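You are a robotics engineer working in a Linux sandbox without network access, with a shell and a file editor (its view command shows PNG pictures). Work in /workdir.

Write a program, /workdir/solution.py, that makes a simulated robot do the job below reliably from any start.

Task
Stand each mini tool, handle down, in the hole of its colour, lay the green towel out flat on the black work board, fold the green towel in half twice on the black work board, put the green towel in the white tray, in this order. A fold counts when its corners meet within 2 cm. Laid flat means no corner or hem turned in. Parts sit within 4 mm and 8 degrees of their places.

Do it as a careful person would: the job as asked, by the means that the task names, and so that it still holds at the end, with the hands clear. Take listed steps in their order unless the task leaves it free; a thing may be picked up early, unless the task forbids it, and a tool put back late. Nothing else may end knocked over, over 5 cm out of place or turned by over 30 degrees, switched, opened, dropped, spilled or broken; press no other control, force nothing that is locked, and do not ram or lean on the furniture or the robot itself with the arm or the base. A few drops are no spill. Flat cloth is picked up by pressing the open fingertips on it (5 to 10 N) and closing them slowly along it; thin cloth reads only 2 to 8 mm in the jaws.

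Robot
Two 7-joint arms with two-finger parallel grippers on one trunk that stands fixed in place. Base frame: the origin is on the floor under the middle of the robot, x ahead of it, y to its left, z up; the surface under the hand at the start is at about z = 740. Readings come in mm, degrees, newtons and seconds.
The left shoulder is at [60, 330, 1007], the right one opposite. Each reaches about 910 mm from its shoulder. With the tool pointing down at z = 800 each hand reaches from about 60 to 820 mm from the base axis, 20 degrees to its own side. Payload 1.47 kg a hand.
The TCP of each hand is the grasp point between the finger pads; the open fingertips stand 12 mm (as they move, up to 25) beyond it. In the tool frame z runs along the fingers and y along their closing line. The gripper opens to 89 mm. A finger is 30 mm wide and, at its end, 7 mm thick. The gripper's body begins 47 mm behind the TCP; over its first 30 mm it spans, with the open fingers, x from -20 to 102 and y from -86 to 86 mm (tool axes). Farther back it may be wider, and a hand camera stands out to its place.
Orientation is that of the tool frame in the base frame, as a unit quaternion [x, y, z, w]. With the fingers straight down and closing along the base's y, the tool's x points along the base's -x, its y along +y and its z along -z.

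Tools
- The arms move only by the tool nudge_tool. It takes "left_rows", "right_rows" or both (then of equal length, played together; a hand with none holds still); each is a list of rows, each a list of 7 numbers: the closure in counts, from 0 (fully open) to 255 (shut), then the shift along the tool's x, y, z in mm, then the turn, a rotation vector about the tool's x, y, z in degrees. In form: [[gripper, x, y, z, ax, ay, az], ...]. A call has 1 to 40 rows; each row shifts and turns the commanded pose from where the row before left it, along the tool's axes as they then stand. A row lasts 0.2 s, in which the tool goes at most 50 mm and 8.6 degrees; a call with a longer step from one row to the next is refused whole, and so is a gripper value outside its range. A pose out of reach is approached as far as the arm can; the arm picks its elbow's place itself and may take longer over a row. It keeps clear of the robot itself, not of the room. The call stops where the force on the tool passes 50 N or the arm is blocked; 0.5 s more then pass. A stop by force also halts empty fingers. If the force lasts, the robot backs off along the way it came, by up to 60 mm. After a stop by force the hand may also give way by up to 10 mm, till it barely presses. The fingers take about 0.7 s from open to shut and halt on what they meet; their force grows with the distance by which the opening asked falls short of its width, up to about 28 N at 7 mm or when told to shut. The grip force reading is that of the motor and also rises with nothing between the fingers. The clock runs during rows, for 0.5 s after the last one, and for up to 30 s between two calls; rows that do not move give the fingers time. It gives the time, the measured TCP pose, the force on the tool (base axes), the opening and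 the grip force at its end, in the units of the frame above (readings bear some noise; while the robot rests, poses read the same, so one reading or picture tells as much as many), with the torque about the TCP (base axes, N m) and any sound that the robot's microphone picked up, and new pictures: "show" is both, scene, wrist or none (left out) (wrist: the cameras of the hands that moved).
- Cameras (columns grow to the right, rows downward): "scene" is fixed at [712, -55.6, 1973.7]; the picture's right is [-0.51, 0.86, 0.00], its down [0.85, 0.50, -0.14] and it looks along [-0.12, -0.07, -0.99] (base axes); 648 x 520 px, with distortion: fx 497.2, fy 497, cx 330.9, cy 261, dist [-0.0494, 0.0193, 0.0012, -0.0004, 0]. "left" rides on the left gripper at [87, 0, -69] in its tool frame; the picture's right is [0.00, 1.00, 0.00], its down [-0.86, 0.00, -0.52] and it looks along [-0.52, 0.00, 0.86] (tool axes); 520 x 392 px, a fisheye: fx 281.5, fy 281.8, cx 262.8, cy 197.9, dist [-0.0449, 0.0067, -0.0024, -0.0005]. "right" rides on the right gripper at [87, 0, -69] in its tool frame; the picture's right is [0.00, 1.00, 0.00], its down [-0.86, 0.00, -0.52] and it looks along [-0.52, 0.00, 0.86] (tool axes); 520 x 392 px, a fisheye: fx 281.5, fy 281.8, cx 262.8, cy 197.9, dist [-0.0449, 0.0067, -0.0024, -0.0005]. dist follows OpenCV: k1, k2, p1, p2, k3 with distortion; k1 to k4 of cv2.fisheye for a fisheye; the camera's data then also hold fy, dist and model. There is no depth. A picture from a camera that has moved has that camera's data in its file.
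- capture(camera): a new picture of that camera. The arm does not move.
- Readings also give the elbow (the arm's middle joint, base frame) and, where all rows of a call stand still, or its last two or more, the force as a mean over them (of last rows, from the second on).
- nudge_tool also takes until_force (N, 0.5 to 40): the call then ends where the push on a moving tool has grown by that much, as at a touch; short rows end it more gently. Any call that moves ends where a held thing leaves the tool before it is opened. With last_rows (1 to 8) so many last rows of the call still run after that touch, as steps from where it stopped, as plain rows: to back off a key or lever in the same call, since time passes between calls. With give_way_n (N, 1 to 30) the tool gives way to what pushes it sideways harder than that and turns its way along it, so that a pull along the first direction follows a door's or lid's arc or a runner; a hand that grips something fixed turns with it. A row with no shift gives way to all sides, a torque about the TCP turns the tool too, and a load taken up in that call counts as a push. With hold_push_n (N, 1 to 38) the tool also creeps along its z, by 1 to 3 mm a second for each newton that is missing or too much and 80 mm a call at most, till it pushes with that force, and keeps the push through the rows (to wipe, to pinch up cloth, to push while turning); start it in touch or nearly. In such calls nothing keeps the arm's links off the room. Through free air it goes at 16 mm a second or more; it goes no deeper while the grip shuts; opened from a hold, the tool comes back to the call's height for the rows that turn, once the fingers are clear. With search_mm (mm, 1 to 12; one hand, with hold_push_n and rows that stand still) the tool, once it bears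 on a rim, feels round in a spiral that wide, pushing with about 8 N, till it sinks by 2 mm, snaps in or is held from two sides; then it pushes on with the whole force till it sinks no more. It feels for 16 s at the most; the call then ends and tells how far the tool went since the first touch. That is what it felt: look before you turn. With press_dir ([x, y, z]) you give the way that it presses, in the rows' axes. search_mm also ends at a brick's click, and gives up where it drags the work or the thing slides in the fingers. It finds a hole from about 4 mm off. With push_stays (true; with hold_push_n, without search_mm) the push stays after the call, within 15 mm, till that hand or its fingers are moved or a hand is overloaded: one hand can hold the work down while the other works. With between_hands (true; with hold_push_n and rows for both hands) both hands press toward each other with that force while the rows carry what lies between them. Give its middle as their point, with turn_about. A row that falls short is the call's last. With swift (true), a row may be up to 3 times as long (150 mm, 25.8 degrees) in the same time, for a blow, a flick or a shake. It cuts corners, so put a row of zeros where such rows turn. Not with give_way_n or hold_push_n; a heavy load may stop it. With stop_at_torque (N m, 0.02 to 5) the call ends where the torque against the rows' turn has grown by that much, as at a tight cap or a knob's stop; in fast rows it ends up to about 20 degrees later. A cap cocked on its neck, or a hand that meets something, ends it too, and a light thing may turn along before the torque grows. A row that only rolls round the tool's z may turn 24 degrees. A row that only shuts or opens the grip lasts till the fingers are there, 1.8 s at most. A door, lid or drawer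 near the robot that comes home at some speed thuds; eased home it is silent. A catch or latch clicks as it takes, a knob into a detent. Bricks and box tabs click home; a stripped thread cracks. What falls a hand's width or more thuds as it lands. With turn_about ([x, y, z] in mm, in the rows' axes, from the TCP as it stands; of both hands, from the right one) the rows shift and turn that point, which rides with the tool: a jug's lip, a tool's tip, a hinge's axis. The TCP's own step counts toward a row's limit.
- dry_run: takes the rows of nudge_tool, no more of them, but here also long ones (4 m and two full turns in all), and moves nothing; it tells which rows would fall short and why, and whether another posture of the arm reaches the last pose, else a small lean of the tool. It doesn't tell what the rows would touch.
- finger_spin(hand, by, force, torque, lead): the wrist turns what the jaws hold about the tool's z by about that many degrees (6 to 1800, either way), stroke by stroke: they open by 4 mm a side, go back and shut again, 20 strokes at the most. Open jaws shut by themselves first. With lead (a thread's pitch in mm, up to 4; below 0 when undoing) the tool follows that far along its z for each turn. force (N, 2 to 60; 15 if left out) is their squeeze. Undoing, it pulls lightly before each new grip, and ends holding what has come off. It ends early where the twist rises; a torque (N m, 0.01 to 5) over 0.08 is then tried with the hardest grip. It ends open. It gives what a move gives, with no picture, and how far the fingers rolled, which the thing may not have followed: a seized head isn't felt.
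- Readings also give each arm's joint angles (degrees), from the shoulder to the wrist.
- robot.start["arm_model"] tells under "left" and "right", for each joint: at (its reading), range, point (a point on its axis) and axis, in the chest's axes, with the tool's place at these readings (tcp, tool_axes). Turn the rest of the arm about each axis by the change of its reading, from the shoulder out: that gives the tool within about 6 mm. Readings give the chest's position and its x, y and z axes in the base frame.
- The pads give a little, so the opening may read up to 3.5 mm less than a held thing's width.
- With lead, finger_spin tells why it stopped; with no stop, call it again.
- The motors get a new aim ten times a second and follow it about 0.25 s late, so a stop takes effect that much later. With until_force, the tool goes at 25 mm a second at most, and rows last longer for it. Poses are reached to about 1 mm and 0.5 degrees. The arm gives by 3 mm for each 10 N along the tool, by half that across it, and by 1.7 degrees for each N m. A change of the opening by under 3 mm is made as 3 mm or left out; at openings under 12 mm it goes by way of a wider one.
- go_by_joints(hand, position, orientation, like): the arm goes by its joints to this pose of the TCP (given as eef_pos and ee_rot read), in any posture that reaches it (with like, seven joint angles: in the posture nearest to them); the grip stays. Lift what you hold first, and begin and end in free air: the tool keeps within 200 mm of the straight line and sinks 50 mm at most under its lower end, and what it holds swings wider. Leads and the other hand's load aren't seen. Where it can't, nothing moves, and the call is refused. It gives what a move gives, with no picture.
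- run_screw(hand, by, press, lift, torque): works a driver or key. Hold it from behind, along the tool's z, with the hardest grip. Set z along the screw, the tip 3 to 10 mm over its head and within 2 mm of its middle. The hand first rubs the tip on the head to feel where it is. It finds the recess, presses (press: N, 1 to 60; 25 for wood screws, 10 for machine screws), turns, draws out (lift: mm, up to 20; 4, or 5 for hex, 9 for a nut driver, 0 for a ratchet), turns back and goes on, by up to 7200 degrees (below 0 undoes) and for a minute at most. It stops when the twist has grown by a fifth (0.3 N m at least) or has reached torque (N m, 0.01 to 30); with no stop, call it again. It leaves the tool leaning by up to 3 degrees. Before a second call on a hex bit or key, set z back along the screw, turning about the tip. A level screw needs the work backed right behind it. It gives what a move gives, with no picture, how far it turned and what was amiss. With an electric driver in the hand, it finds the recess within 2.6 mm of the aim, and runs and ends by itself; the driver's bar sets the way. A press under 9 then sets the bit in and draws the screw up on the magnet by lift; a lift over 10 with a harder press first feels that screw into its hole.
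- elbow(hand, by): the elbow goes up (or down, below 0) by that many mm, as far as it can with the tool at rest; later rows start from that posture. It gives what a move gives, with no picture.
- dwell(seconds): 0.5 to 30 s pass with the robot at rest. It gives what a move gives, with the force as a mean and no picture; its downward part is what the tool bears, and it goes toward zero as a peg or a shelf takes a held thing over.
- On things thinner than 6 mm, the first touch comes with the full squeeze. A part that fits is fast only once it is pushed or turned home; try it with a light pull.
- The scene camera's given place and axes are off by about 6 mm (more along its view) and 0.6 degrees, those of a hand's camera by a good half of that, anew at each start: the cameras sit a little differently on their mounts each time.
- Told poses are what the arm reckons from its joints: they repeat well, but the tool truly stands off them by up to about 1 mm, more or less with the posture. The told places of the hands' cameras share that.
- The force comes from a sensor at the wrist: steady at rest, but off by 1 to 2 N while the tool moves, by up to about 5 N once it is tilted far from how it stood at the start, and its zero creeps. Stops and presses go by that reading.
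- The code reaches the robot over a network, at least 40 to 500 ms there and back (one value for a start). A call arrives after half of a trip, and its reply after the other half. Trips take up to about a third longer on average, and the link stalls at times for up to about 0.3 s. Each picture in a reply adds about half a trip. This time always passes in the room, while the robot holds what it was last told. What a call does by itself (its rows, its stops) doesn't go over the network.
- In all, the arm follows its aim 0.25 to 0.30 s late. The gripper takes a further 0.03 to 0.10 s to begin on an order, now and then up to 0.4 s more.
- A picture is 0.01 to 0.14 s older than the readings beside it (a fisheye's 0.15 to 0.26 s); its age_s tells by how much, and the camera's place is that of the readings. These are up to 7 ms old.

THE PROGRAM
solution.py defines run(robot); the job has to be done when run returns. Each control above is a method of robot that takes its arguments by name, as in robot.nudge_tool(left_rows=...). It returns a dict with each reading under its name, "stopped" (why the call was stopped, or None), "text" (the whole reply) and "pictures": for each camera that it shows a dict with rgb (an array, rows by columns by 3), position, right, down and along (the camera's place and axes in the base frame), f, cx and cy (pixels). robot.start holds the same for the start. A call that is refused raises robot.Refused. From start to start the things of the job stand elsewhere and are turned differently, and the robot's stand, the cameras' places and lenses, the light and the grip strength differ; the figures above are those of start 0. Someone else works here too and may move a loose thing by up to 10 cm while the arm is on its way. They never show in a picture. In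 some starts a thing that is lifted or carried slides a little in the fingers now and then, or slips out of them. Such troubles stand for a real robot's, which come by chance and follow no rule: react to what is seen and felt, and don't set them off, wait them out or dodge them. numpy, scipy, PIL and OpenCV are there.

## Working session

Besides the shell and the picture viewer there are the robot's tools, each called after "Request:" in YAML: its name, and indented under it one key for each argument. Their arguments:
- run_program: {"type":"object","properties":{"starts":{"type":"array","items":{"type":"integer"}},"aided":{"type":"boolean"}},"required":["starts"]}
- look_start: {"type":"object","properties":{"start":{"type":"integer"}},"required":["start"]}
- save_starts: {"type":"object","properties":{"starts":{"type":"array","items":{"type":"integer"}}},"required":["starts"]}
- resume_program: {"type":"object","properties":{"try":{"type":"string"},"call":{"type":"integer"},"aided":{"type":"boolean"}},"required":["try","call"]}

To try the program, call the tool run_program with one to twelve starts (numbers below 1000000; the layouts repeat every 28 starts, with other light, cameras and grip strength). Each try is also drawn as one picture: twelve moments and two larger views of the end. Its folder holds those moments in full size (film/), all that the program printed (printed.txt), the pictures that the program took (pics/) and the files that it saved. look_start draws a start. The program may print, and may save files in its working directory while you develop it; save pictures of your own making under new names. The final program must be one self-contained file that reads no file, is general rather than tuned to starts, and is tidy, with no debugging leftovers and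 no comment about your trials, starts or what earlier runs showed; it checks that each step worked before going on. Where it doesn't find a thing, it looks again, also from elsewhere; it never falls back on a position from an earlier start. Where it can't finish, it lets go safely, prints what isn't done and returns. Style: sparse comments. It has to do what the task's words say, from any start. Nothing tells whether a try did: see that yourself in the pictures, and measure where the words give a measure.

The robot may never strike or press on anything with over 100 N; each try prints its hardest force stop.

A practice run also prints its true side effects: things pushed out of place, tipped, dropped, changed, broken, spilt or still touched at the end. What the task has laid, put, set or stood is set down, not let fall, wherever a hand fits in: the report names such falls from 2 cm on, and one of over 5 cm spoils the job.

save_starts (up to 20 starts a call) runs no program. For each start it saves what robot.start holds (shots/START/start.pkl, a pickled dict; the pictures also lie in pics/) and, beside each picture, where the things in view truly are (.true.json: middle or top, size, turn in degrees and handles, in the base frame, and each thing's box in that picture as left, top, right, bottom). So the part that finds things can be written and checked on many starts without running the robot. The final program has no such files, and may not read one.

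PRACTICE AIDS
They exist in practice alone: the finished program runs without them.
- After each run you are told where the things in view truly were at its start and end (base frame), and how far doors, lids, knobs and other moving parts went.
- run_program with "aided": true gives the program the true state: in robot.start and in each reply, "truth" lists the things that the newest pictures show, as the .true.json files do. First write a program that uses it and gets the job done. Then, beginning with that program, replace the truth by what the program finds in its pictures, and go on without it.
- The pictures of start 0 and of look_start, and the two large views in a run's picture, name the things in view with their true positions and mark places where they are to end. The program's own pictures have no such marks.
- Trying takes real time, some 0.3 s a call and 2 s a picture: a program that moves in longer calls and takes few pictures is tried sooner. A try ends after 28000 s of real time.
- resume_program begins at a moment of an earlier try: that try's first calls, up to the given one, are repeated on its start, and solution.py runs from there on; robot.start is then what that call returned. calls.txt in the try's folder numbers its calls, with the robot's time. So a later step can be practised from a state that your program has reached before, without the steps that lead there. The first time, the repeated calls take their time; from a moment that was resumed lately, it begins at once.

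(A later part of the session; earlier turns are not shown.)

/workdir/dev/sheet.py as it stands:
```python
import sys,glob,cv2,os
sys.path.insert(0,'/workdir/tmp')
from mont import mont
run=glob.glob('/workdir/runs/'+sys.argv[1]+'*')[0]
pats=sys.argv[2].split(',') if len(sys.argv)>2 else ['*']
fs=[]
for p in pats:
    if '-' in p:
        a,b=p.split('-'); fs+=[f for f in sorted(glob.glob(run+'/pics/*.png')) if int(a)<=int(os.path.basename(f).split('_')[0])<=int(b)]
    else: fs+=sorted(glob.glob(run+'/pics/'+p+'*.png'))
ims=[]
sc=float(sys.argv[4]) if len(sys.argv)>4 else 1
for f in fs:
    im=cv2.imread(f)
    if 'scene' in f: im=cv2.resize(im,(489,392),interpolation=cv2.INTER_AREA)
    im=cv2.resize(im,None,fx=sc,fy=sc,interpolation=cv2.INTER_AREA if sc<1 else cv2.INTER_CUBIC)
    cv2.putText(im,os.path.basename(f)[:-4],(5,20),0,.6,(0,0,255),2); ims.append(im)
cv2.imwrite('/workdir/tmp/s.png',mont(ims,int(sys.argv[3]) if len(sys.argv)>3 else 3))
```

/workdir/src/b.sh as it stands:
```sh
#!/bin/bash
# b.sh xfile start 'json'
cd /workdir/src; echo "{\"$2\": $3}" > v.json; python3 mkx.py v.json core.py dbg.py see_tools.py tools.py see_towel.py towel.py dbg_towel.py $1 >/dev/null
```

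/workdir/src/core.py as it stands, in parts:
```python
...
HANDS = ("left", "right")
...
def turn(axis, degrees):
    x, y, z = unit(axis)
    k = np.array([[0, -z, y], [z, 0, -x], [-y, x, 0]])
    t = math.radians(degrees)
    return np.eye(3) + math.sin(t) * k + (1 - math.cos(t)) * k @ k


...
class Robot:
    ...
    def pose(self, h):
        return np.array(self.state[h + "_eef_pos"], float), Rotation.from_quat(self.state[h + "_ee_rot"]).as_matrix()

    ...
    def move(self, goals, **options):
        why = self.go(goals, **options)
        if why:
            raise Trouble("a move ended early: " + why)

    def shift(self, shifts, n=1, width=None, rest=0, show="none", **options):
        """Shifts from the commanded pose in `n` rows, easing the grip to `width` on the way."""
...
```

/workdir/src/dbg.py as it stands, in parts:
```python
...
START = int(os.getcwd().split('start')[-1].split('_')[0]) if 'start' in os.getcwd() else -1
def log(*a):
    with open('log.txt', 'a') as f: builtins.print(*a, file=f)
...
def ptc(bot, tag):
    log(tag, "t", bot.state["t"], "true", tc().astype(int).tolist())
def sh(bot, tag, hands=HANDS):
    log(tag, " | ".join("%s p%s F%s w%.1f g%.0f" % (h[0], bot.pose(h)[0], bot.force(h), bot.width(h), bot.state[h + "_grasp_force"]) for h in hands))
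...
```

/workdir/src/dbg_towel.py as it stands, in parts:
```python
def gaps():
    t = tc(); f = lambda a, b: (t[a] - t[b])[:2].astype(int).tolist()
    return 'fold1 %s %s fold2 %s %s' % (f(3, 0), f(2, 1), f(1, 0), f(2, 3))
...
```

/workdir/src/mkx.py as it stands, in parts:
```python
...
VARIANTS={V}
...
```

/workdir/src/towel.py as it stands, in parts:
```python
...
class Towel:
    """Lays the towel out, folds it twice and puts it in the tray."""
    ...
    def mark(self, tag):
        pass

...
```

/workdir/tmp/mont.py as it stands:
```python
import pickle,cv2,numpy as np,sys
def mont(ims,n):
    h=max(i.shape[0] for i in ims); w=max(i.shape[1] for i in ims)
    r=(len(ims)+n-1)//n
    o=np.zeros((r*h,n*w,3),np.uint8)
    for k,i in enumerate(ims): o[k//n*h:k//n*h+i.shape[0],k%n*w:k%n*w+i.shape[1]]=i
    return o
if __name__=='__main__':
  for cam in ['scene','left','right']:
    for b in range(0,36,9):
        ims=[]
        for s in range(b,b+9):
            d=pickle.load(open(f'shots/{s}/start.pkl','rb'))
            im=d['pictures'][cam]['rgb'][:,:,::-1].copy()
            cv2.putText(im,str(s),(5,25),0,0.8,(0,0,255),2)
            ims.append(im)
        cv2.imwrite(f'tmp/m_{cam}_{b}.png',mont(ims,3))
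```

View /workdir/tmp/s.png

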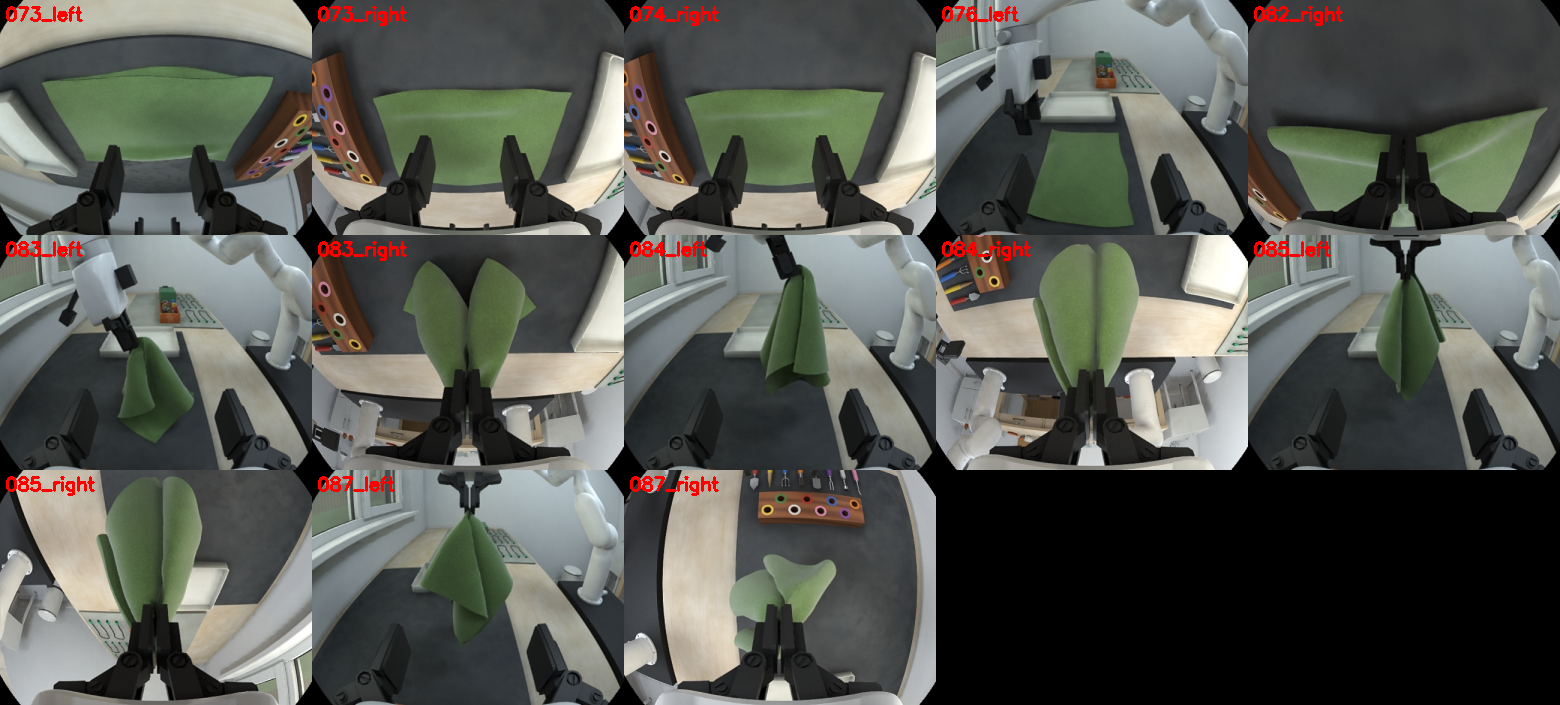

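```bash
cd /workdir; for s in 017_start56 017_start57 017_start62 017_start58 017_start60 016_start49 016_start68; do echo == $s; grep -E "^  (once|up|over|laid)" runs/$s/log.txt | sed -n 4,7p | sed 's/true//'; done; grep -hE "^ *(up|over|laid|hang|lift)" runs/012_start39/log.txt runs/012_start6/log.txt | head -20
```

```text
== 017_start56
  once t 154.2  [[475, 15, 751], [474, -285, 754], [482, -290, 750], [484, 10, 750]]
  up t 164.9  [[472, -9, 752], [478, -263, 753], [489, -274, 750], [477, -13, 750]]
  over t 170.9  [[467, 19, 772], [490, -12, 766], [505, 3, 755], [476, 19, 771]]
  laid t 176.4  [[466, -101, 751], [496, -131, 750], [511, -117, 750], [474, -101, 750]]
== 017_start57
  once t 128.0  [[484, 13, 751], [483, -287, 754], [486, -291, 750], [492, 9, 750]]
  up t 137.4  [[481, -10, 751], [478, -245, 753], [486, -259, 750], [487, -12, 750]]
  over t 142.3  [[479, 15, 761], [470, -24, 775], [481, 6, 761], [488, 7, 757]]
  laid t 147.1  [[472, -100, 752], [463, -155, 750], [477, -129, 750], [473, -101, 750]]
== 017_start62
  once t 139.2  [[478, 13, 751], [477, -287, 754], [482, -291, 750], [486, 9, 750]]
  up t 153.4  [[477, -9, 751], [478, -260, 754], [482, -262, 750], [486, -11, 750]]
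  over t 159.1  [[467, 10, 769], [469, -6, 766], [481, 2, 752], [499, 2, 766]]
  laid t 163.9  [[468, -104, 764], [473, -122, 750], [490, -98, 750], [503, -110, 752]]
== 017_start58
  once t 132.5  [[476, 13, 751], [475, -287, 754], [478, -291, 750], [484, 9, 750]]
  up t 147.7  [[476, -8, 752], [482, -265, 753], [493, -275, 750], [477, -12, 750]]
  over t 153.3  [[465, 28, 765], [493, -22, 761], [605, -134, 750], [543, -13, 750]]
  laid t 158.6  [[468, -104, 750], [494, -101, 750], [589, -142, 750], [586, -47, 801]]
== 017_start60
  once t 147.8  [[478, 11, 751], [476, -289, 754], [482, -293, 750], [486, 6, 750]]
  up t 158.5  [[475, -12, 752], [481, -267, 754], [488, -271, 750], [486, -2, 750]]
  over t 164.6  [[469, 1, 763], [485, -12, 761], [614, -137, 750], [561, 3, 750]]
  laid t 170.0  [[465, -105, 752], [471, -117, 750], [625, -170, 750], [602, -10, 750]]
== 016_start49
  once t 329.9  [[465, 15, 751], [464, -285, 754], [473, -290, 750], [473, 8, 750]]
  up t 337.5  [[460, -10, 751], [470, -262, 753], [484, -277, 750], [466, -15, 750]]
  over t 342.4  [[468, 1, 766], [487, -4, 764], [636, -140, 750], [562, 6, 750]]
  laid t 347.1  [[464, -108, 751], [469, -127, 750], [650, -171, 750], [588, -17, 750]]
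== 016_start68
  once t 332.5  [[472, -80, 752], [463, -380, 754], [471, -386, 750], [479, -87, 750]]
  up t 341.0  [[468, -105, 752], [472, -359, 754], [478, -366, 750], [480, -98, 750]]
  over t 346.5  [[470, -95, 764], [482, -108, 767], [578, -198, 750], [564, -93, 750]]
  laid t 351.3  [[467, -207, 750], [478, -223, 750], [576, -251, 750], [598, -141, 750]]
 up t 25.2 true [[497, -8, 750], [472, -307, 752], [852, -341, 750], [871, -42, 750]]
 over t 33.4 true [[342, 16, 761], [337, -283, 758], [344, -290, 759], [346, 9, 759]]
 laid t 39.2 true [[461, 15, 751], [460, -286, 753], [468, -291, 750], [469, 9, 750]]
 up t 64.3 true [[453, -13, 751], [466, -263, 754], [473, -266, 750], [462, -11, 750]]
 hang t 66.6 true [[460, -121, 769], [468, -164, 770], [476, -158, 766], [461, -120, 762]]
 over t 69.0 true [[508, 5, 763], [514, -14, 764], [524, -9, 760], [511, 0, 757]]
 laid t 73.8 true [[507, -117, 750], [521, -132, 750], [529, -124, 751], [512, -113, 750]]
 up t 90.5 true [[509, -125, 752], [520, -136, 750], [529, -126, 751], [515, -116, 751]]
 up t 18.2 true [[480, -11, 750], [466, -311, 752], [845, -330, 750], [854, -30, 750]]
 over t 24.5 true [[335, 15, 760], [338, -284, 756], [344, -289, 758], [342, 9, 762]]
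 laid t 30.7 true [[460, 12, 751], [460, -288, 754], [464, -291, 750], [468, 8, 750]]
 up t 58.6 true [[452, -15, 751], [467, -268, 754], [471, -268, 750], [460, -10, 750]]
 hang t 60.9 true [[451, -125, 771], [460, -173, 771], [464, -130, 764], [455, -124, 761]]
 over t 62.5 true [[501, -39, 768], [513, -73, 764], [518, -39, 759], [508, -35, 758]]
 laid t 66.3 true [[502, -119, 753], [513, -135, 750], [520, -117, 750], [510, -112, 750]]
 up t 80.6 true [[485, -150, 750], [508, -146, 750], [514, -126, 750], [503, -124, 751]]
```

```bash
cd /workdir/src; grep -E " 16[0-9]\.[0-9] s" ../runs/017_start56/calls.txt | tr '\n' ';'; cat > x9.py <<'E'

V = dict(lv=18, lean=45, T=240, B=120, dip=28, low=6, edge=445, lane=-139, rel=20)
def run(robot):
    V.update(VARIANTS[START]); log(VARIANTS[START])
    bot = Robot(robot); T = Towel(bot, None); ptc(bot, 'begin'); bot.asked = dict(left=0, right=0)
    now = {h: bot.pose(h) for h in HANDS}
    tips = {h: p + R[:, 2] * 25 for h, (p, R) in now.items()}
    def at(up, y, lean):
        out = {}
        for h, (p, R) in now.items():
            S = turn(X, -lean) @ R
            out[h] = (np.array([tips[h][0], y, tips[h][2] - 22 + up]) - S[:, 2] * 25, S)
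        return out
    def go(path, tag, **k):
        bot.move({h: [at(*a)[h] for a in path] for h in HANDS}, look=True, **k); T.mark(tag)
    y0, y1 = tips['left'][1], V['lane'] + 40
    go([(142, y0, 0)], 'hang', step=20)
    go([(137, y1 - V['T'], 0)], 'over', step=22)
    L = V['lean']
    go([(125 - V['dip'], y1 - V['T'] + V['B'], L * .5), (56, y1 - (V['T'] - V['B']) * .48, L * .8), (22, y1 - 14, L), (V['low'] + 7 * math.sin(math.radians(L)), y1, L)], 'laid', step=V['lv'])
    sh(bot, 'pose')
    bot.shift({h: Z * V['rel'] / 2 * math.sin(math.radians(L)) + Y * 2 for h in HANDS}, 2, width=V['rel'], rest=1)
    bot.move({h: [(bot.pose(h)[0] + Y * 30 + Z * 8, bot.pose(h)[1]), (bot.pose(h)[0] + Y * 30 + Z * 80, bot.pose(h)[1])] for h in HANDS}, step=15, look=True)
    log('GAP2', gaps())
E
./b.sh x9.py 56 '{}'
```

```text
55 163.2 s nudge_tool;56 164.9 s nudge_tool;57 167.8 s nudge_tool;
```

Request:
resume_program:
  try: "017_start56"
  call: 56
  aided: true

```text
start 56: the program ran to its end; ended at 173 s after 2 calls; force stops 0; side effects: td towel is still touched; picture: runs/021_start56/film.png
truly, at the start (base frame, mm): mini trowel middle [485.0, 230.0, 756.0], turned 179.0 degrees; mini dibber middle [529.0, 234.0, 756.0], turned 179.0 degrees; mini rake middle [573.0, 232.0, 758.0], turned 179.0 degrees; mini brush middle [617.0, 236.0, 756.0], turned 178.0 degrees; mini spade middle [661.0, 234.0, 756.0], turned 179.0 degrees; mini lifter middle [705.0, 233.0, 756.0], turned 179.0 degrees; mini tamper middle [749.0, 238.0, 756.0], turned 179.0 degrees; mini pick middle [793.0, 232.0, 756.0], turned 180.0 degrees; green towel middle [662.0, -113.0, 750.0], its own corners [[427.0, 11.0, 748.0], [468.0, -287.0, 752.0], [887.0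, -232.0, 750.0], [846.0, 65.0, 750.0]], 100% lying open; black work board top [725.0, -135.0, 749.0], turned -90.0 degrees; tray top [625.0, -460.0, 753.0], turned -90.0 degrees; tool block middle [640.0, 93.0, 769.0], turned 0.0 degrees; black work board middle [725.0, -135.0, 744.0], turned -90.0 degrees; white tray middle [625.0, -460.0, 764.0], turned -90.0 degrees
truly, at the end (base frame, mm): mini trowel middle [485.0, 230.0, 756.0], turned 179.0 degrees; mini dibber middle [529.0, 234.0, 756.0], turned 179.0 degrees; mini rake middle [573.0, 232.0, 758.0], turned 179.0 degrees; mini brush middle [617.0, 236.0, 756.0], turned 178.0 degrees; mini spade middle [661.0, 234.0, 756.0], turned 179.0 degrees; mini lifter middle [705.0, 233.0, 756.0], turned 179.0 degrees; mini tamper middle [749.0, 238.0, 756.0], turned 179.0 degrees; mini pick middle [793.0, 232.0, 756.0], turned 180.0 degrees; green towel middle [583.0, -307.0, 830.0], its own corners [[475.0, -278.0, 762.0], [490.0, -330.0, 762.0], [509.0, -307.0, 750.0], [483.0, -286.0, 763.0]], 14% lying open; black work board top [725.0, -135.0, 749.0], turned -90.0 degrees; tray top [625.0, -460.0, 753.0], turned -90.0 degrees; white tray middle [625.0, -460.0, 764.0], turned -90.0 degrees; black work board middle [725.0, -135.0, 744.0], turned -90.0 degrees; tool block middle [640.0, 93.0, 769.0], turned 0.0 degrees
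```

```bash
cd /workdir; cat runs/021*/log.txt | cut -c1-170; python3 dev/sheet.py 021_start56 '*t' 5 0.6
```

```text
{'s': 0}
begin t 164.9 true [[472, -9, 752], [478, -263, 753], [489, -274, 750], [477, -13, 750]]
  hang t 168.4 true [[471, -110, 770], [494, -167, 765], [509, -154, 750], [478, -111, 770]]
   TEXT t 171.9 left hand out of reach, approached as far as the arm can: row 9 (row 9: the arm is stretched; short by 22.0 mm and 0.0 degrees)
Traceback (most recent call last):
  File "solution.py", line 1081, in run
    try: _run(robot)
         ~~~~^^^^^^^
  File "solution.py", line 1070, in run
    go([(137, y1 - V['T'], 0)], 'over', step=22)
    ~~^^^^^^^^^^^^^^^^^^^^^^^^^^^^^^^^^^^^^^^^^^
  File "solution.py", line 1067, in go
    bot.move({h: [at(*a)[h] for a in path] for h in HANDS}, look=True, **k); T.mark(tag)
    ~~~~~~~~^^^^^^^^^^^^^^^^^^^^^^^^^^^^^^^^^^^^^^^^^^^^^^^^^^^^^^^^^^^^^^^
  File "solution.py", line 270, in move
    raise Trouble("a move ended early: " + why)
<run_path>.Trouble: a move ended early: fell short

PRINT CRASH
```

View /workdir/tmp/s.png

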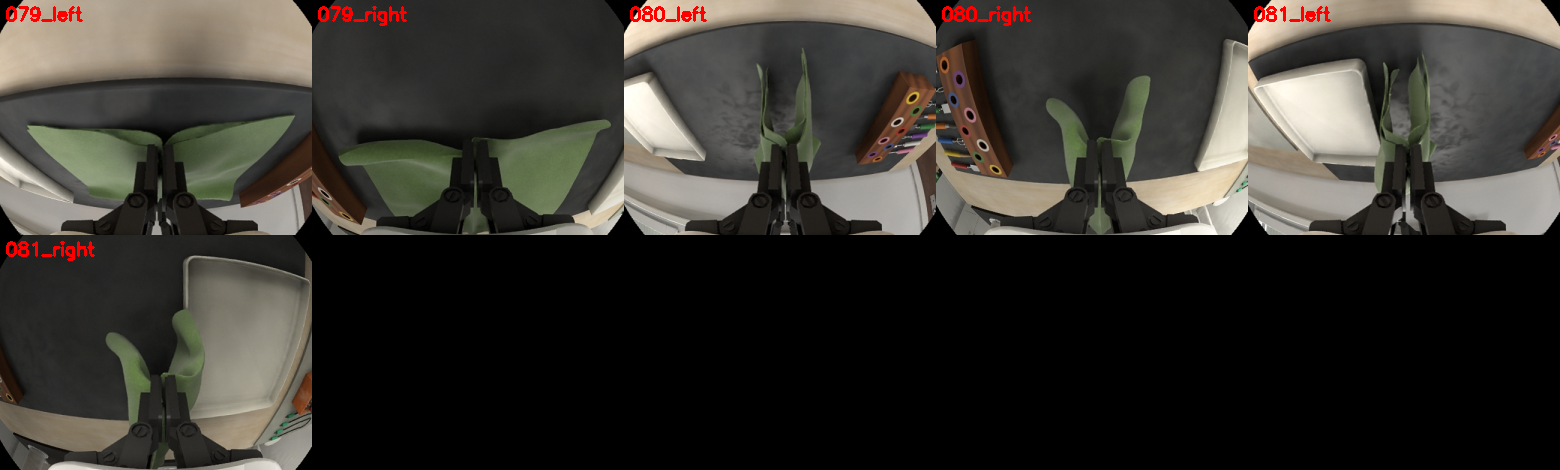

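```bash
cd /workdir/src; sed -i "s/V\['lane'\] + 40/V['lane'] + 75/; s/go(\[(137, y1 - V\['T'\], 0)\]/go([(137, y1 - V['T'], 12)]/" x9.py; ./b.sh x9.py 56 '{"T":225}'
```

```text
(no output)
```

Request:
resume_program:
  try: "017_start56"
  call: 56
  aided: true

```text
start 56: the program ran to its end; ended at 177 s after 3 calls; force stops 0; side effects: td towel is still touched; picture: runs/022_start56/film.png
truly, at the start (base frame, mm): mini trowel middle [485.0, 230.0, 756.0], turned 179.0 degrees; mini dibber middle [529.0, 234.0, 756.0], turned 179.0 degrees; mini rake middle [573.0, 232.0, 758.0], turned 179.0 degrees; mini brush middle [617.0, 236.0, 756.0], turned 178.0 degrees; mini spade middle [661.0, 234.0, 756.0], turned 179.0 degrees; mini lifter middle [705.0, 233.0, 756.0], turned 179.0 degrees; mini tamper middle [749.0, 238.0, 756.0], turned 179.0 degrees; mini pick middle [793.0, 232.0, 756.0], turned 180.0 degrees; green towel middle [662.0, -113.0, 750.0], its own corners [[427.0, 11.0, 748.0], [468.0, -287.0, 752.0], [887.0, -232.0, 750.0], [846.0, 65.0, 750.0]], 100% lying open; black work board top [725.0, -135.0, 749.0], turned -90.0 degrees; tray top [625.0, -460.0, 753.0], turned -90.0 degrees; tool block middle [640.0, 93.0, 769.0], turned 0.0 degrees; black work board middle [725.0, -135.0, 744.0], turned -90.0 degrees; white tray middle [625.0, -460.0, 764.0], turned -90.0 degrees
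truly, at the end (base frame, mm): mini trowel middle [485.0, 230.0, 756.0], turned 179.0 degrees; mini dibber middle [529.0, 234.0, 756.0], turned 179.0 degrees; mini rake middle [573.0, 232.0, 758.0], turned 179.0 degrees; mini brush middle [617.0, 236.0, 756.0], turned 178.0 degrees; mini spade middle [661.0, 234.0, 756.0], turned 179.0 degrees; mini lifter middle [705.0, 233.0, 756.0], turned 179.0 degrees; mini tamper middle [749.0, 238.0, 756.0], turned 179.0 degrees; mini pick middle [793.0, 232.0, 756.0], turned 180.0 degrees; green towel middle [583.0, -148.0, 767.0], its own corners [[469.0, -190.0, 750.0], [489.0, -223.0, 753.0], [504.0, -233.0, 750.0], [484.0, -205.0, 751.0]], 24% lying open; black work board top [725.0, -135.0, 749.0], turned -90.0 degrees; tray top [625.0, -460.0, 753.0], turned -90.0 degrees; black work board middle [725.0, -135.0, 744.0], turned -90.0 degrees; tool block middle [640.0, 93.0, 769.0], turned 0.0 degrees; white tray middle [625.0, -460.0, 764.0], turned -90.0 degrees
```

```bash
cd /workdir; cat runs/022*/log.txt | cut -c1-170; python3 dev/sheet.py 022_start56 81-99 3 0.8
```

```text
{'T': 225, 's': 0}
begin t 164.9 true [[472, -9, 752], [478, -263, 753], [489, -274, 750], [477, -13, 750]]
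  hang t 168.4 true [[471, -110, 770], [494, -167, 765], [509, -154, 750], [478, -111, 770]]
  over t 171.9 true [[469, -274, 762], [496, -324, 761], [512, -307, 750], [479, -273, 762]]
   TEXT t 176.4 right hand out of reach, approached as far as the arm can: row 14 (row 14: the arm is stretched; short by 8.0 mm and 1.0 degrees)
 - V['T'] + V['B'], L * .5), (56, y1 - (V['T'] - V['B']) * .48, L * .8), (22, y1 - 14, L), (V['low'] + 7 * math.sin(math.radians(L)), y1, L)], 'laid', step=V['lv'])
    ~~^^^^^^^^^^^^^^^^^^^^^^^^^^^^^^^^^^^^^^^^^^^^^^^^^^^^^^^^^^^^^^^^^^^^^^^^^^^^^^^^^^^^^^^^^^^^^^^^^^^^^^^^^^^^^^^^^^^^^^^^^^^^^^^^^^^^^^^^^^^^^^^^^^^^^^^^^^^^^^^^^^^^
  File "solution.py", line 1067, in go
    bot.move({h: [at(*a)[h] for a in path] for h in HANDS}, look=True, **k); T.mark(tag)
    ~~~~~~~~^^^^^^^^^^^^^^^^^^^^^^^^^^^^^^^^^^^^^^^^^^^^^^^^^^^^^^^^^^^^^^^
  File "solution.py", line 270, in move
    raise Trouble("a move ended early: " + why)
<run_path>.Trouble: a move ended early: fell short

PRINT CRASH
```

View /workdir/tmp/s.png

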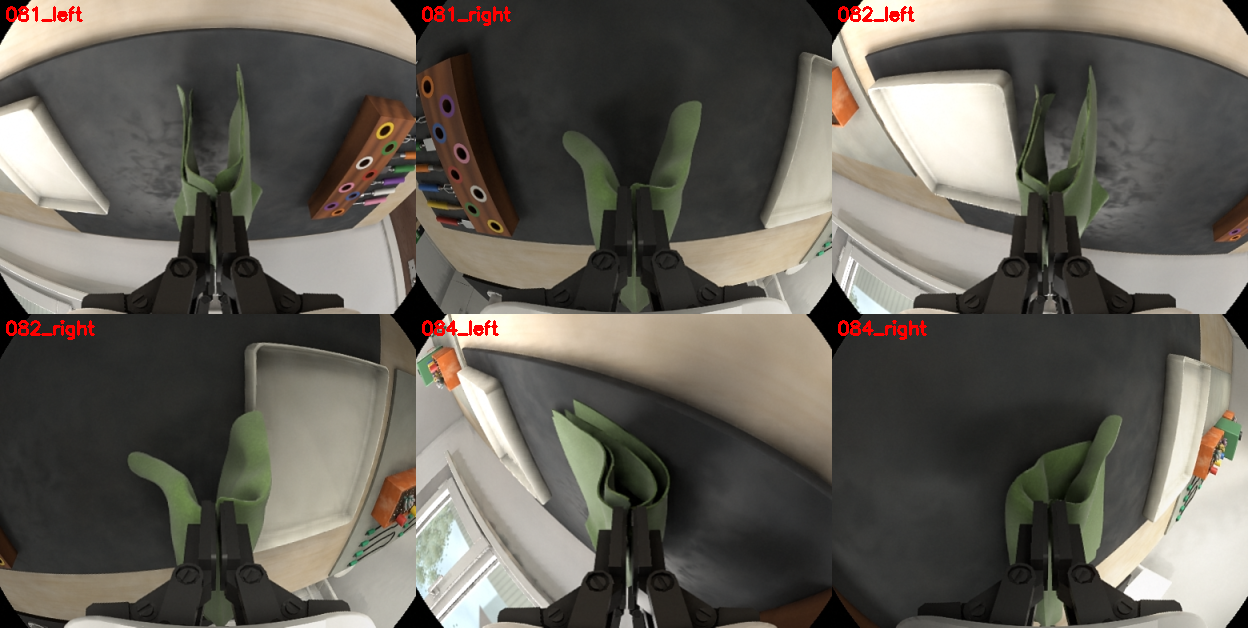

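```bash
cd /workdir; ls; ls src runs | head -150; cat src/core.py
```

```text
__pycache__
dev
pics
runs
shots
solution.py
src
start0
tmp
runs:
003_start1
004_start20
005_start20
006_start20
007_start20
008_start20
009_start13
009_start20
010_start1
010_start11
010_start12
010_start13
010_start15
010_start16
010_start2
010_start20
011_start11
011_start123
011_start151
011_start179
011_start207
011_start235
011_start263
011_start291
011_start319
011_start39
011_start67
011_start95
012_start11
012_start13
012_start18
012_start25
012_start39
012_start6
013_start11
013_start13
013_start18
013_start25
013_start34
013_start39
013_start46
013_start6
014_start39
015_start33
015_start40
015_start42
016_start49
016_start52
016_start54
016_start68
017_start56
017_start57
017_start58
017_start60
017_start62
017_start63
017_start64
017_start80
018_start57
019_start57
020_start57
021_start56
022_start56

src:
S.json
b.sh
core.py
dbg.py
dbg_tools.py
dbg_towel.py
mk.sh
mkx.py
r.sh
rep.sh
see_tools.py
see_towel.py
tools.py
towel.py
v.json
v0.json
x1.py
x2.py
x3.py
x4.py
x5.py
x6.py
x7.py
x8.py
x9.py
xc.py
xr.py
import copy
import itertools
import math

import cv2
import numpy as np
from scipy.optimize import least_squares
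from scipy.spatial.transform import Rotation

X, Y, Z = np.eye(3)
HANDS = ("left", "right")
FULL_OPEN = 88.7
CAMERA, CAMERA_TILT = np.array([87.0, 0, -69]), 31
UPRIGHT = (0, 10, 0, 90, 0, 80)
CRUISE = 990
ELBOW_BEND = 44  # a straighter elbow can tip over to its other side


class Trouble(Exception):
    pass


def unit(v):
    v = np.asarray(v, float)
    return v / (np.linalg.norm(v) + 1e-12)


def norm(v):
    return float(np.linalg.norm(v))


def flat(v):
    return np.array([v[0], v[1], 0.0])


def at_height(p, z):
    return np.array([p[0], p[1], float(z)])


def heading(v):
    return math.degrees(math.atan2(v[1], v[0]))


def turn(axis, degrees):
    x, y, z = unit(axis)
    k = np.array([[0, -z, y], [z, 0, -x], [-y, x, 0]])
    t = math.radians(degrees)
    return np.eye(3) + math.sin(t) * k + (1 - math.cos(t)) * k @ k


def rotvec(R):
    return Rotation.from_matrix(R).as_rotvec()


def frame(camera_side, fingers=-Z):
    """Tool orientation with the fingers along `fingers` and the camera toward `camera_side`."""
    z = unit(fingers)
    x = unit(camera_side - z * (camera_side @ z))
    return np.column_stack([x, np.cross(z, x), z])


def finger_reach(width):
    return float(np.interp(width, [0, 12, 26, 37, 54, 72.5, 88.8], [24.8, 25.3, 25.2, 24.3, 22.3, 18.6, 12.3]))


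def between(a, b, step, degrees):
    return max(1, math.ceil(norm(b[0] - a[0]) / step), math.ceil(math.degrees(norm(rotvec(a[1].T @ b[1]))) / degrees))


def blend(a, b, n):
    w = rotvec(a[1].T @ b[1])
    return [(a[0] + (b[0] - a[0]) * k / n, a[1] @ Rotation.from_rotvec(w * k / n).as_matrix()) for k in range(1, n + 1)]


class Camera:
    def __init__(self, picture, opening=None):
        self.opening = opening
        self.rgb = np.ascontiguousarray(picture["rgb"], dtype=np.uint8)
        self.pos = np.array(picture["position"], float)
        axes = np.array([picture["right"], picture["down"], picture["along"]], float).T
        self.R = Rotation.from_matrix(axes).as_matrix()
        self.f = np.array([picture["f"], picture.get("fy", picture["f"])], float)
        self.c = np.array([picture["cx"], picture["cy"]], float)
        self.k = np.array(picture.get("dist", np.zeros(5)), float)
        self.fisheye = picture.get("model") == "fisheye"

    def corrected(self, error):
        """This camera shifted (mm) and turned (degrees) along its own axes."""
        other = copy.copy(self)
        other.pos = self.pos + self.R @ error[:3]
        other.R = self.R @ Rotation.from_rotvec(error[3:], degrees=True).as_matrix()
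        return other

    def project(self, points):
        points = np.asarray(points, float)
        q = (points.reshape(-1, 3) - self.pos) @ self.R
        k = self.k
        if self.fisheye:
            r = np.hypot(q[:, 0], q[:, 1]) + 1e-9
            t = np.minimum(np.arctan2(r, q[:, 2]), 1.5)
            t2 = t * t
            uv = q[:, :2] * (t * (1 + t2 * (k[0] + t2 * (k[1] + t2 * (k[2] + t2 * k[3])))) / r)[:, None]
        else:
            x, y = np.clip(q[:, :2] / np.maximum(q[:, 2:], 1), -2, 2).T
            r = x * x + y * y
            g = 1 + r * (k[0] + r * (k[1] + r * k[4]))
            uv = np.column_stack([x * g + 2 * k[2] * x * y + k[3] * (r + 2 * x * x),
                                  y * g + k[2] * (r + 2 * y * y) + 2 * k[3] * x * y])
        return (uv * self.f + self.c).reshape(points.shape[:-1] + (2,))

    def rays(self, pixels):
        K = np.array([[self.f[0], 0, self.c[0]], [0, self.f[1], self.c[1]], [0, 0, 1]])
        undo = cv2.fisheye.undistortPoints if self.fisheye else cv2.undistortPoints
        xy = undo(np.asarray(pixels, float).reshape(-1, 1, 2), K, self.k).reshape(-1, 2)
        d = np.column_stack([xy, np.ones(len(xy))]) @ self.R.T
        return d / np.linalg.norm(d, axis=1, keepdims=True)

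    def on_level(self, pixels, z):
        d = self.rays(pixels)
        return self.pos + d * ((z - self.pos[2]) / np.minimum(d[:, 2], -1e-3))[:, None]

    def sees(self, points):
        """Whether the points fall in the picture and clear of the camera's own gripper."""
        uv = self.project(points)
        inside = ((uv > 2) & (uv < np.array(self.rgb.shape[1::-1]) - 3)).all(-1)
        if self.opening is None:
            return inside
        across, down = np.moveaxis((uv - self.c) / self.f, -1, 0)
        gap = (abs(across) < self.opening / 290 - 0.03) & (down < 0.5)
        tips = 0.14 + np.clip(1.3 * abs(abs(across) - 0.45) - 0.05, 0, 0.25) if self.opening > 80 else 0.08
        return inside & (np.hypot(across, down) < 0.97) & (gap | (down < tips))

    def sample(self, points, image=None):
        uv = self.project(points).astype(np.float32)
        return cv2.remap(self.rgb if image is None else image, uv[..., 0], uv[..., 1], cv2.INTER_LINEAR)


class Grid:
    """Points of a level patch: rows run along `u`, columns to its left."""

    def __init__(self, centre, half_u, half_v, step, u=X):
        self.u, self.v, self.step = unit(flat(u)), unit(np.cross(Z, u)), step
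        self.origin = np.asarray(centre, float) - self.u * half_u - self.v * half_v
        rows, cols = np.mgrid[:int(2 * half_u / step) + 1, :int(2 * half_v / step) + 1]
        self.points = self.point(np.stack([cols, rows], -1))

    def point(self, cell):
        cell = np.asarray(cell, float) * self.step
        return self.origin + cell[..., 1:] * self.u + cell[..., :1] * self.v


class Arm:
    def __init__(self, start, hand):
        m = start["arm_model"][hand]
        chest, axes = np.array(start["chest position"], float), np.array(start["chest axes"], float)
        self.home, self.limits = np.array(m["at"], float), np.array(m["range"], float) + [5, -5]
        self.limits[3, 0] = ELBOW_BEND
        self.points = np.array(m["point"]) @ axes + chest
        self.axes = np.array([unit(a) for a in np.array(m["axis"]) @ axes])
        self.tcp = np.array(m["tcp"]) @ axes + chest
        self.R = Rotation.from_matrix((np.array(m["tool_axes"]) @ axes).T).as_matrix()
        self.shoulder = self.points[0]

    def forward(self, q):
        R, t = np.eye(3), np.zeros(3)
        points, axes = np.zeros((7, 3)), np.zeros((7, 3))
        for i in range(7):
            points[i], axes[i] = R @ self.points[i] + t, R @ self.axes[i]
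            S = turn(axes[i], q[i] - self.home[i])
            R, t = S @ R, S @ (t - points[i]) + points[i]
        return R @ self.tcp + t, R @ self.R, points, axes

    def solve(self, q, p, R, rounds=12):
        q = np.array(q, float)
        for _ in range(rounds):
            p0, R0, points, axes = self.forward(q)
            error = np.r_[p - p0, 200 * rotvec(R @ R0.T)]
            if norm(error) < 0.5:
                break
            J = np.r_[np.cross(axes, p0 - points).T, 200 * axes.T]
            for _ in range(3):
                d = np.degrees(J.T @ np.linalg.solve(J @ J.T + 100 * np.eye(6), error))
                stuck = ((q + d < self.limits[:, 0]) & (d < 0)) | ((q + d > self.limits[:, 1]) & (d > 0))
                if not stuck.any():
                    break
                J[:, stuck] = 0
            q = np.clip(q + d * min(1, 15 / (abs(d).max() + 1e-9)), self.limits[:, 0], self.limits[:, 1])
        return q, norm(error)

    def follow(self, q, poses):
        """Joint angles along straight moves through `poses`, and the largest miss."""
        trace, miss, last = [np.array(q, float)], 0.0, self.forward(q)[:2]
        for pose in poses:
            for p, R in blend(last, pose, between(last, pose, 40, 10)):
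                q, error = self.solve(trace[-1], p, R)
                trace.append(q)
                miss = max(miss, error)
            last = pose
        return np.array(trace), miss


class Robot:
    def __init__(self, robot):
        self.api, self.state, self.pictures = robot, robot.start, {}
        self.arms = {h: Arm(robot.start, h) for h in HANDS}
        self.asked = {h: self.width(h) for h in HANDS}
        self.mount_error = {name: np.zeros(6) for name in (*HANDS, "scene")}
        self.note(robot.start)

    def note(self, reply):
        if "left_eef_pos" in reply:
            self.state = reply
        for name, picture in (reply.get("pictures") or {}).items():
            cam = Camera(picture, self.width(name) if name in HANDS else None)
            self.pictures[name] = cam.corrected(self.mount_error[name])
        return reply

    def pose(self, h):
        return np.array(self.state[h + "_eef_pos"], float), Rotation.from_quat(self.state[h + "_ee_rot"]).as_matrix()

    def joints(self, h):
        return np.array(self.state[h + "_joint angles"], float)

    def width(self, h):
        return float(self.state[h + "_gripper_width"])

    def force(self, h):
        return np.array(self.state[h + "_contact_force"], float)

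    def look(self, camera):
        self.note(self.api.capture(camera=camera))
        return self.pictures[camera]

    @staticmethod
    def row(width, shift=(0, 0, 0), spin=(0, 0, 0)):
        return [float(np.clip(255 * (1 - width / FULL_OPEN), 0, 255)), *map(float, shift), *map(float, spin)]

    def play(self, rows, show="none", **options):
        return self.note(self.api.nudge_tool(**{h + "_rows": r for h, r in rows.items()}, show=show, **options))

    def go(self, goals, step=45, degrees=8, width=None, look=False, **options):
        """Straight moves through each hand's poses; returns why it stopped early, or None."""
        self.asked.update(width or {})
        last = {h: self.pose(h) for h in goals}
        path = {h: [] for h in goals}
        for poses in zip(*goals.values()):
            n = max(between(last[h], pose, step, degrees) for h, pose in zip(goals, poses))
            for h, pose in zip(goals, poses):
                path[h] += blend(last[h], pose, n)
                last[h] = pose
        if look:
            path = {h: poses + poses[-1:] * 3 for h, poses in path.items()}
        total = len(next(iter(path.values())))
        for first in range(0, total, 40):
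            rows = {}
            for h in goals:
                poses = [self.pose(h)] + path[h][first:first + 40]
                rows[h] = [self.row(self.asked[h], R.T @ (q - p), np.degrees(rotvec(R.T @ S)))
                           for (p, R), (q, S) in zip(poses, poses[1:])]
            reply = self.play(rows, "wrist" if look and first + 40 >= total else "none", **options)
            if reply["stopped"]:
                return reply["stopped"]
            if any(norm(self.pose(h)[0] - path[h][:first + 40][-1][0]) > 12 for h in goals):
                return "fell short"
        return None

    def move(self, goals, **options):
        why = self.go(goals, **options)
        if why:
            raise Trouble("a move ended early: " + why)

    def shift(self, shifts, n=1, width=None, rest=0, show="none", **options):
        """Shifts from the commanded pose in `n` rows, easing the grip to `width` on the way."""
        rows = {}
        for h, shift in shifts.items():
            begin, end = self.asked[h], self.asked[h] if width is None else width
            step = self.pose(h)[1].T @ shift / n
            rows[h] = [self.row(begin + (end - begin) * (k + 1) / n, step) for k in range(n)] + [self.row(end)] * rest
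            self.asked[h] = end
        return self.play(rows, show, **options)

    def posture(self, h, pose, seed=UPRIGHT):
        """Joint angles near `seed` that reach the pose, or None."""
        arm, found = self.arms[h], []
        for roll in (-120, 0, 120):
            trace, miss = arm.follow([*seed, roll], [pose])
            if miss < 1:
                found.append(trace[-1])
        return min(found, key=lambda q: abs(q[2] - seed[2]) + abs(q[4] - seed[4]) + abs(q[6]), default=None)

    def fly(self, h, pose, seed=UPRIGHT, width=None, look=True):
        """Goes to a pose high above the work, by the joints if a straight move would end in a poor posture."""
        q = self.posture(h, pose, seed)
        if q is None:
            raise Trouble("a pose is out of reach")
        trace, miss = self.arms[h].follow(self.joints(h), [pose])
        if miss > 1 or abs(trace[-1] - q).max() > 35:
            p, R = self.pose(h)
            if p[2] < CRUISE:
                self.go({h: [(at_height(p, CRUISE), R)]})
            self.note(self.api.go_by_joints(hand=h, position=[float(c) for c in pose[0]], like=[float(a) for a in q],
                                            orientation=Rotation.from_matrix(pose[1]).as_quat().tolist()))
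        self.move({h: [pose]}, width=width and {h: width}, look=look)
        return self.pictures[h]

    def viewpoint(self, h, target, height, side, above_centre=15):
        """A pose that shows `target` from as nearly overhead as the arm allows, the camera toward `side`."""
        back = unit(flat(self.arms[h].shoulder - target))
        for distance in range(0, 500, 30):
            eye = target + Z * height + back * distance
            R = frame(side, target - eye) @ turn(Y, CAMERA_TILT - above_centre)
            if self.posture(h, (eye - R @ CAMERA - back * 15, R)) is not None:
                return eye - R @ CAMERA, R
        raise Trouble("a place is out of sight")
```

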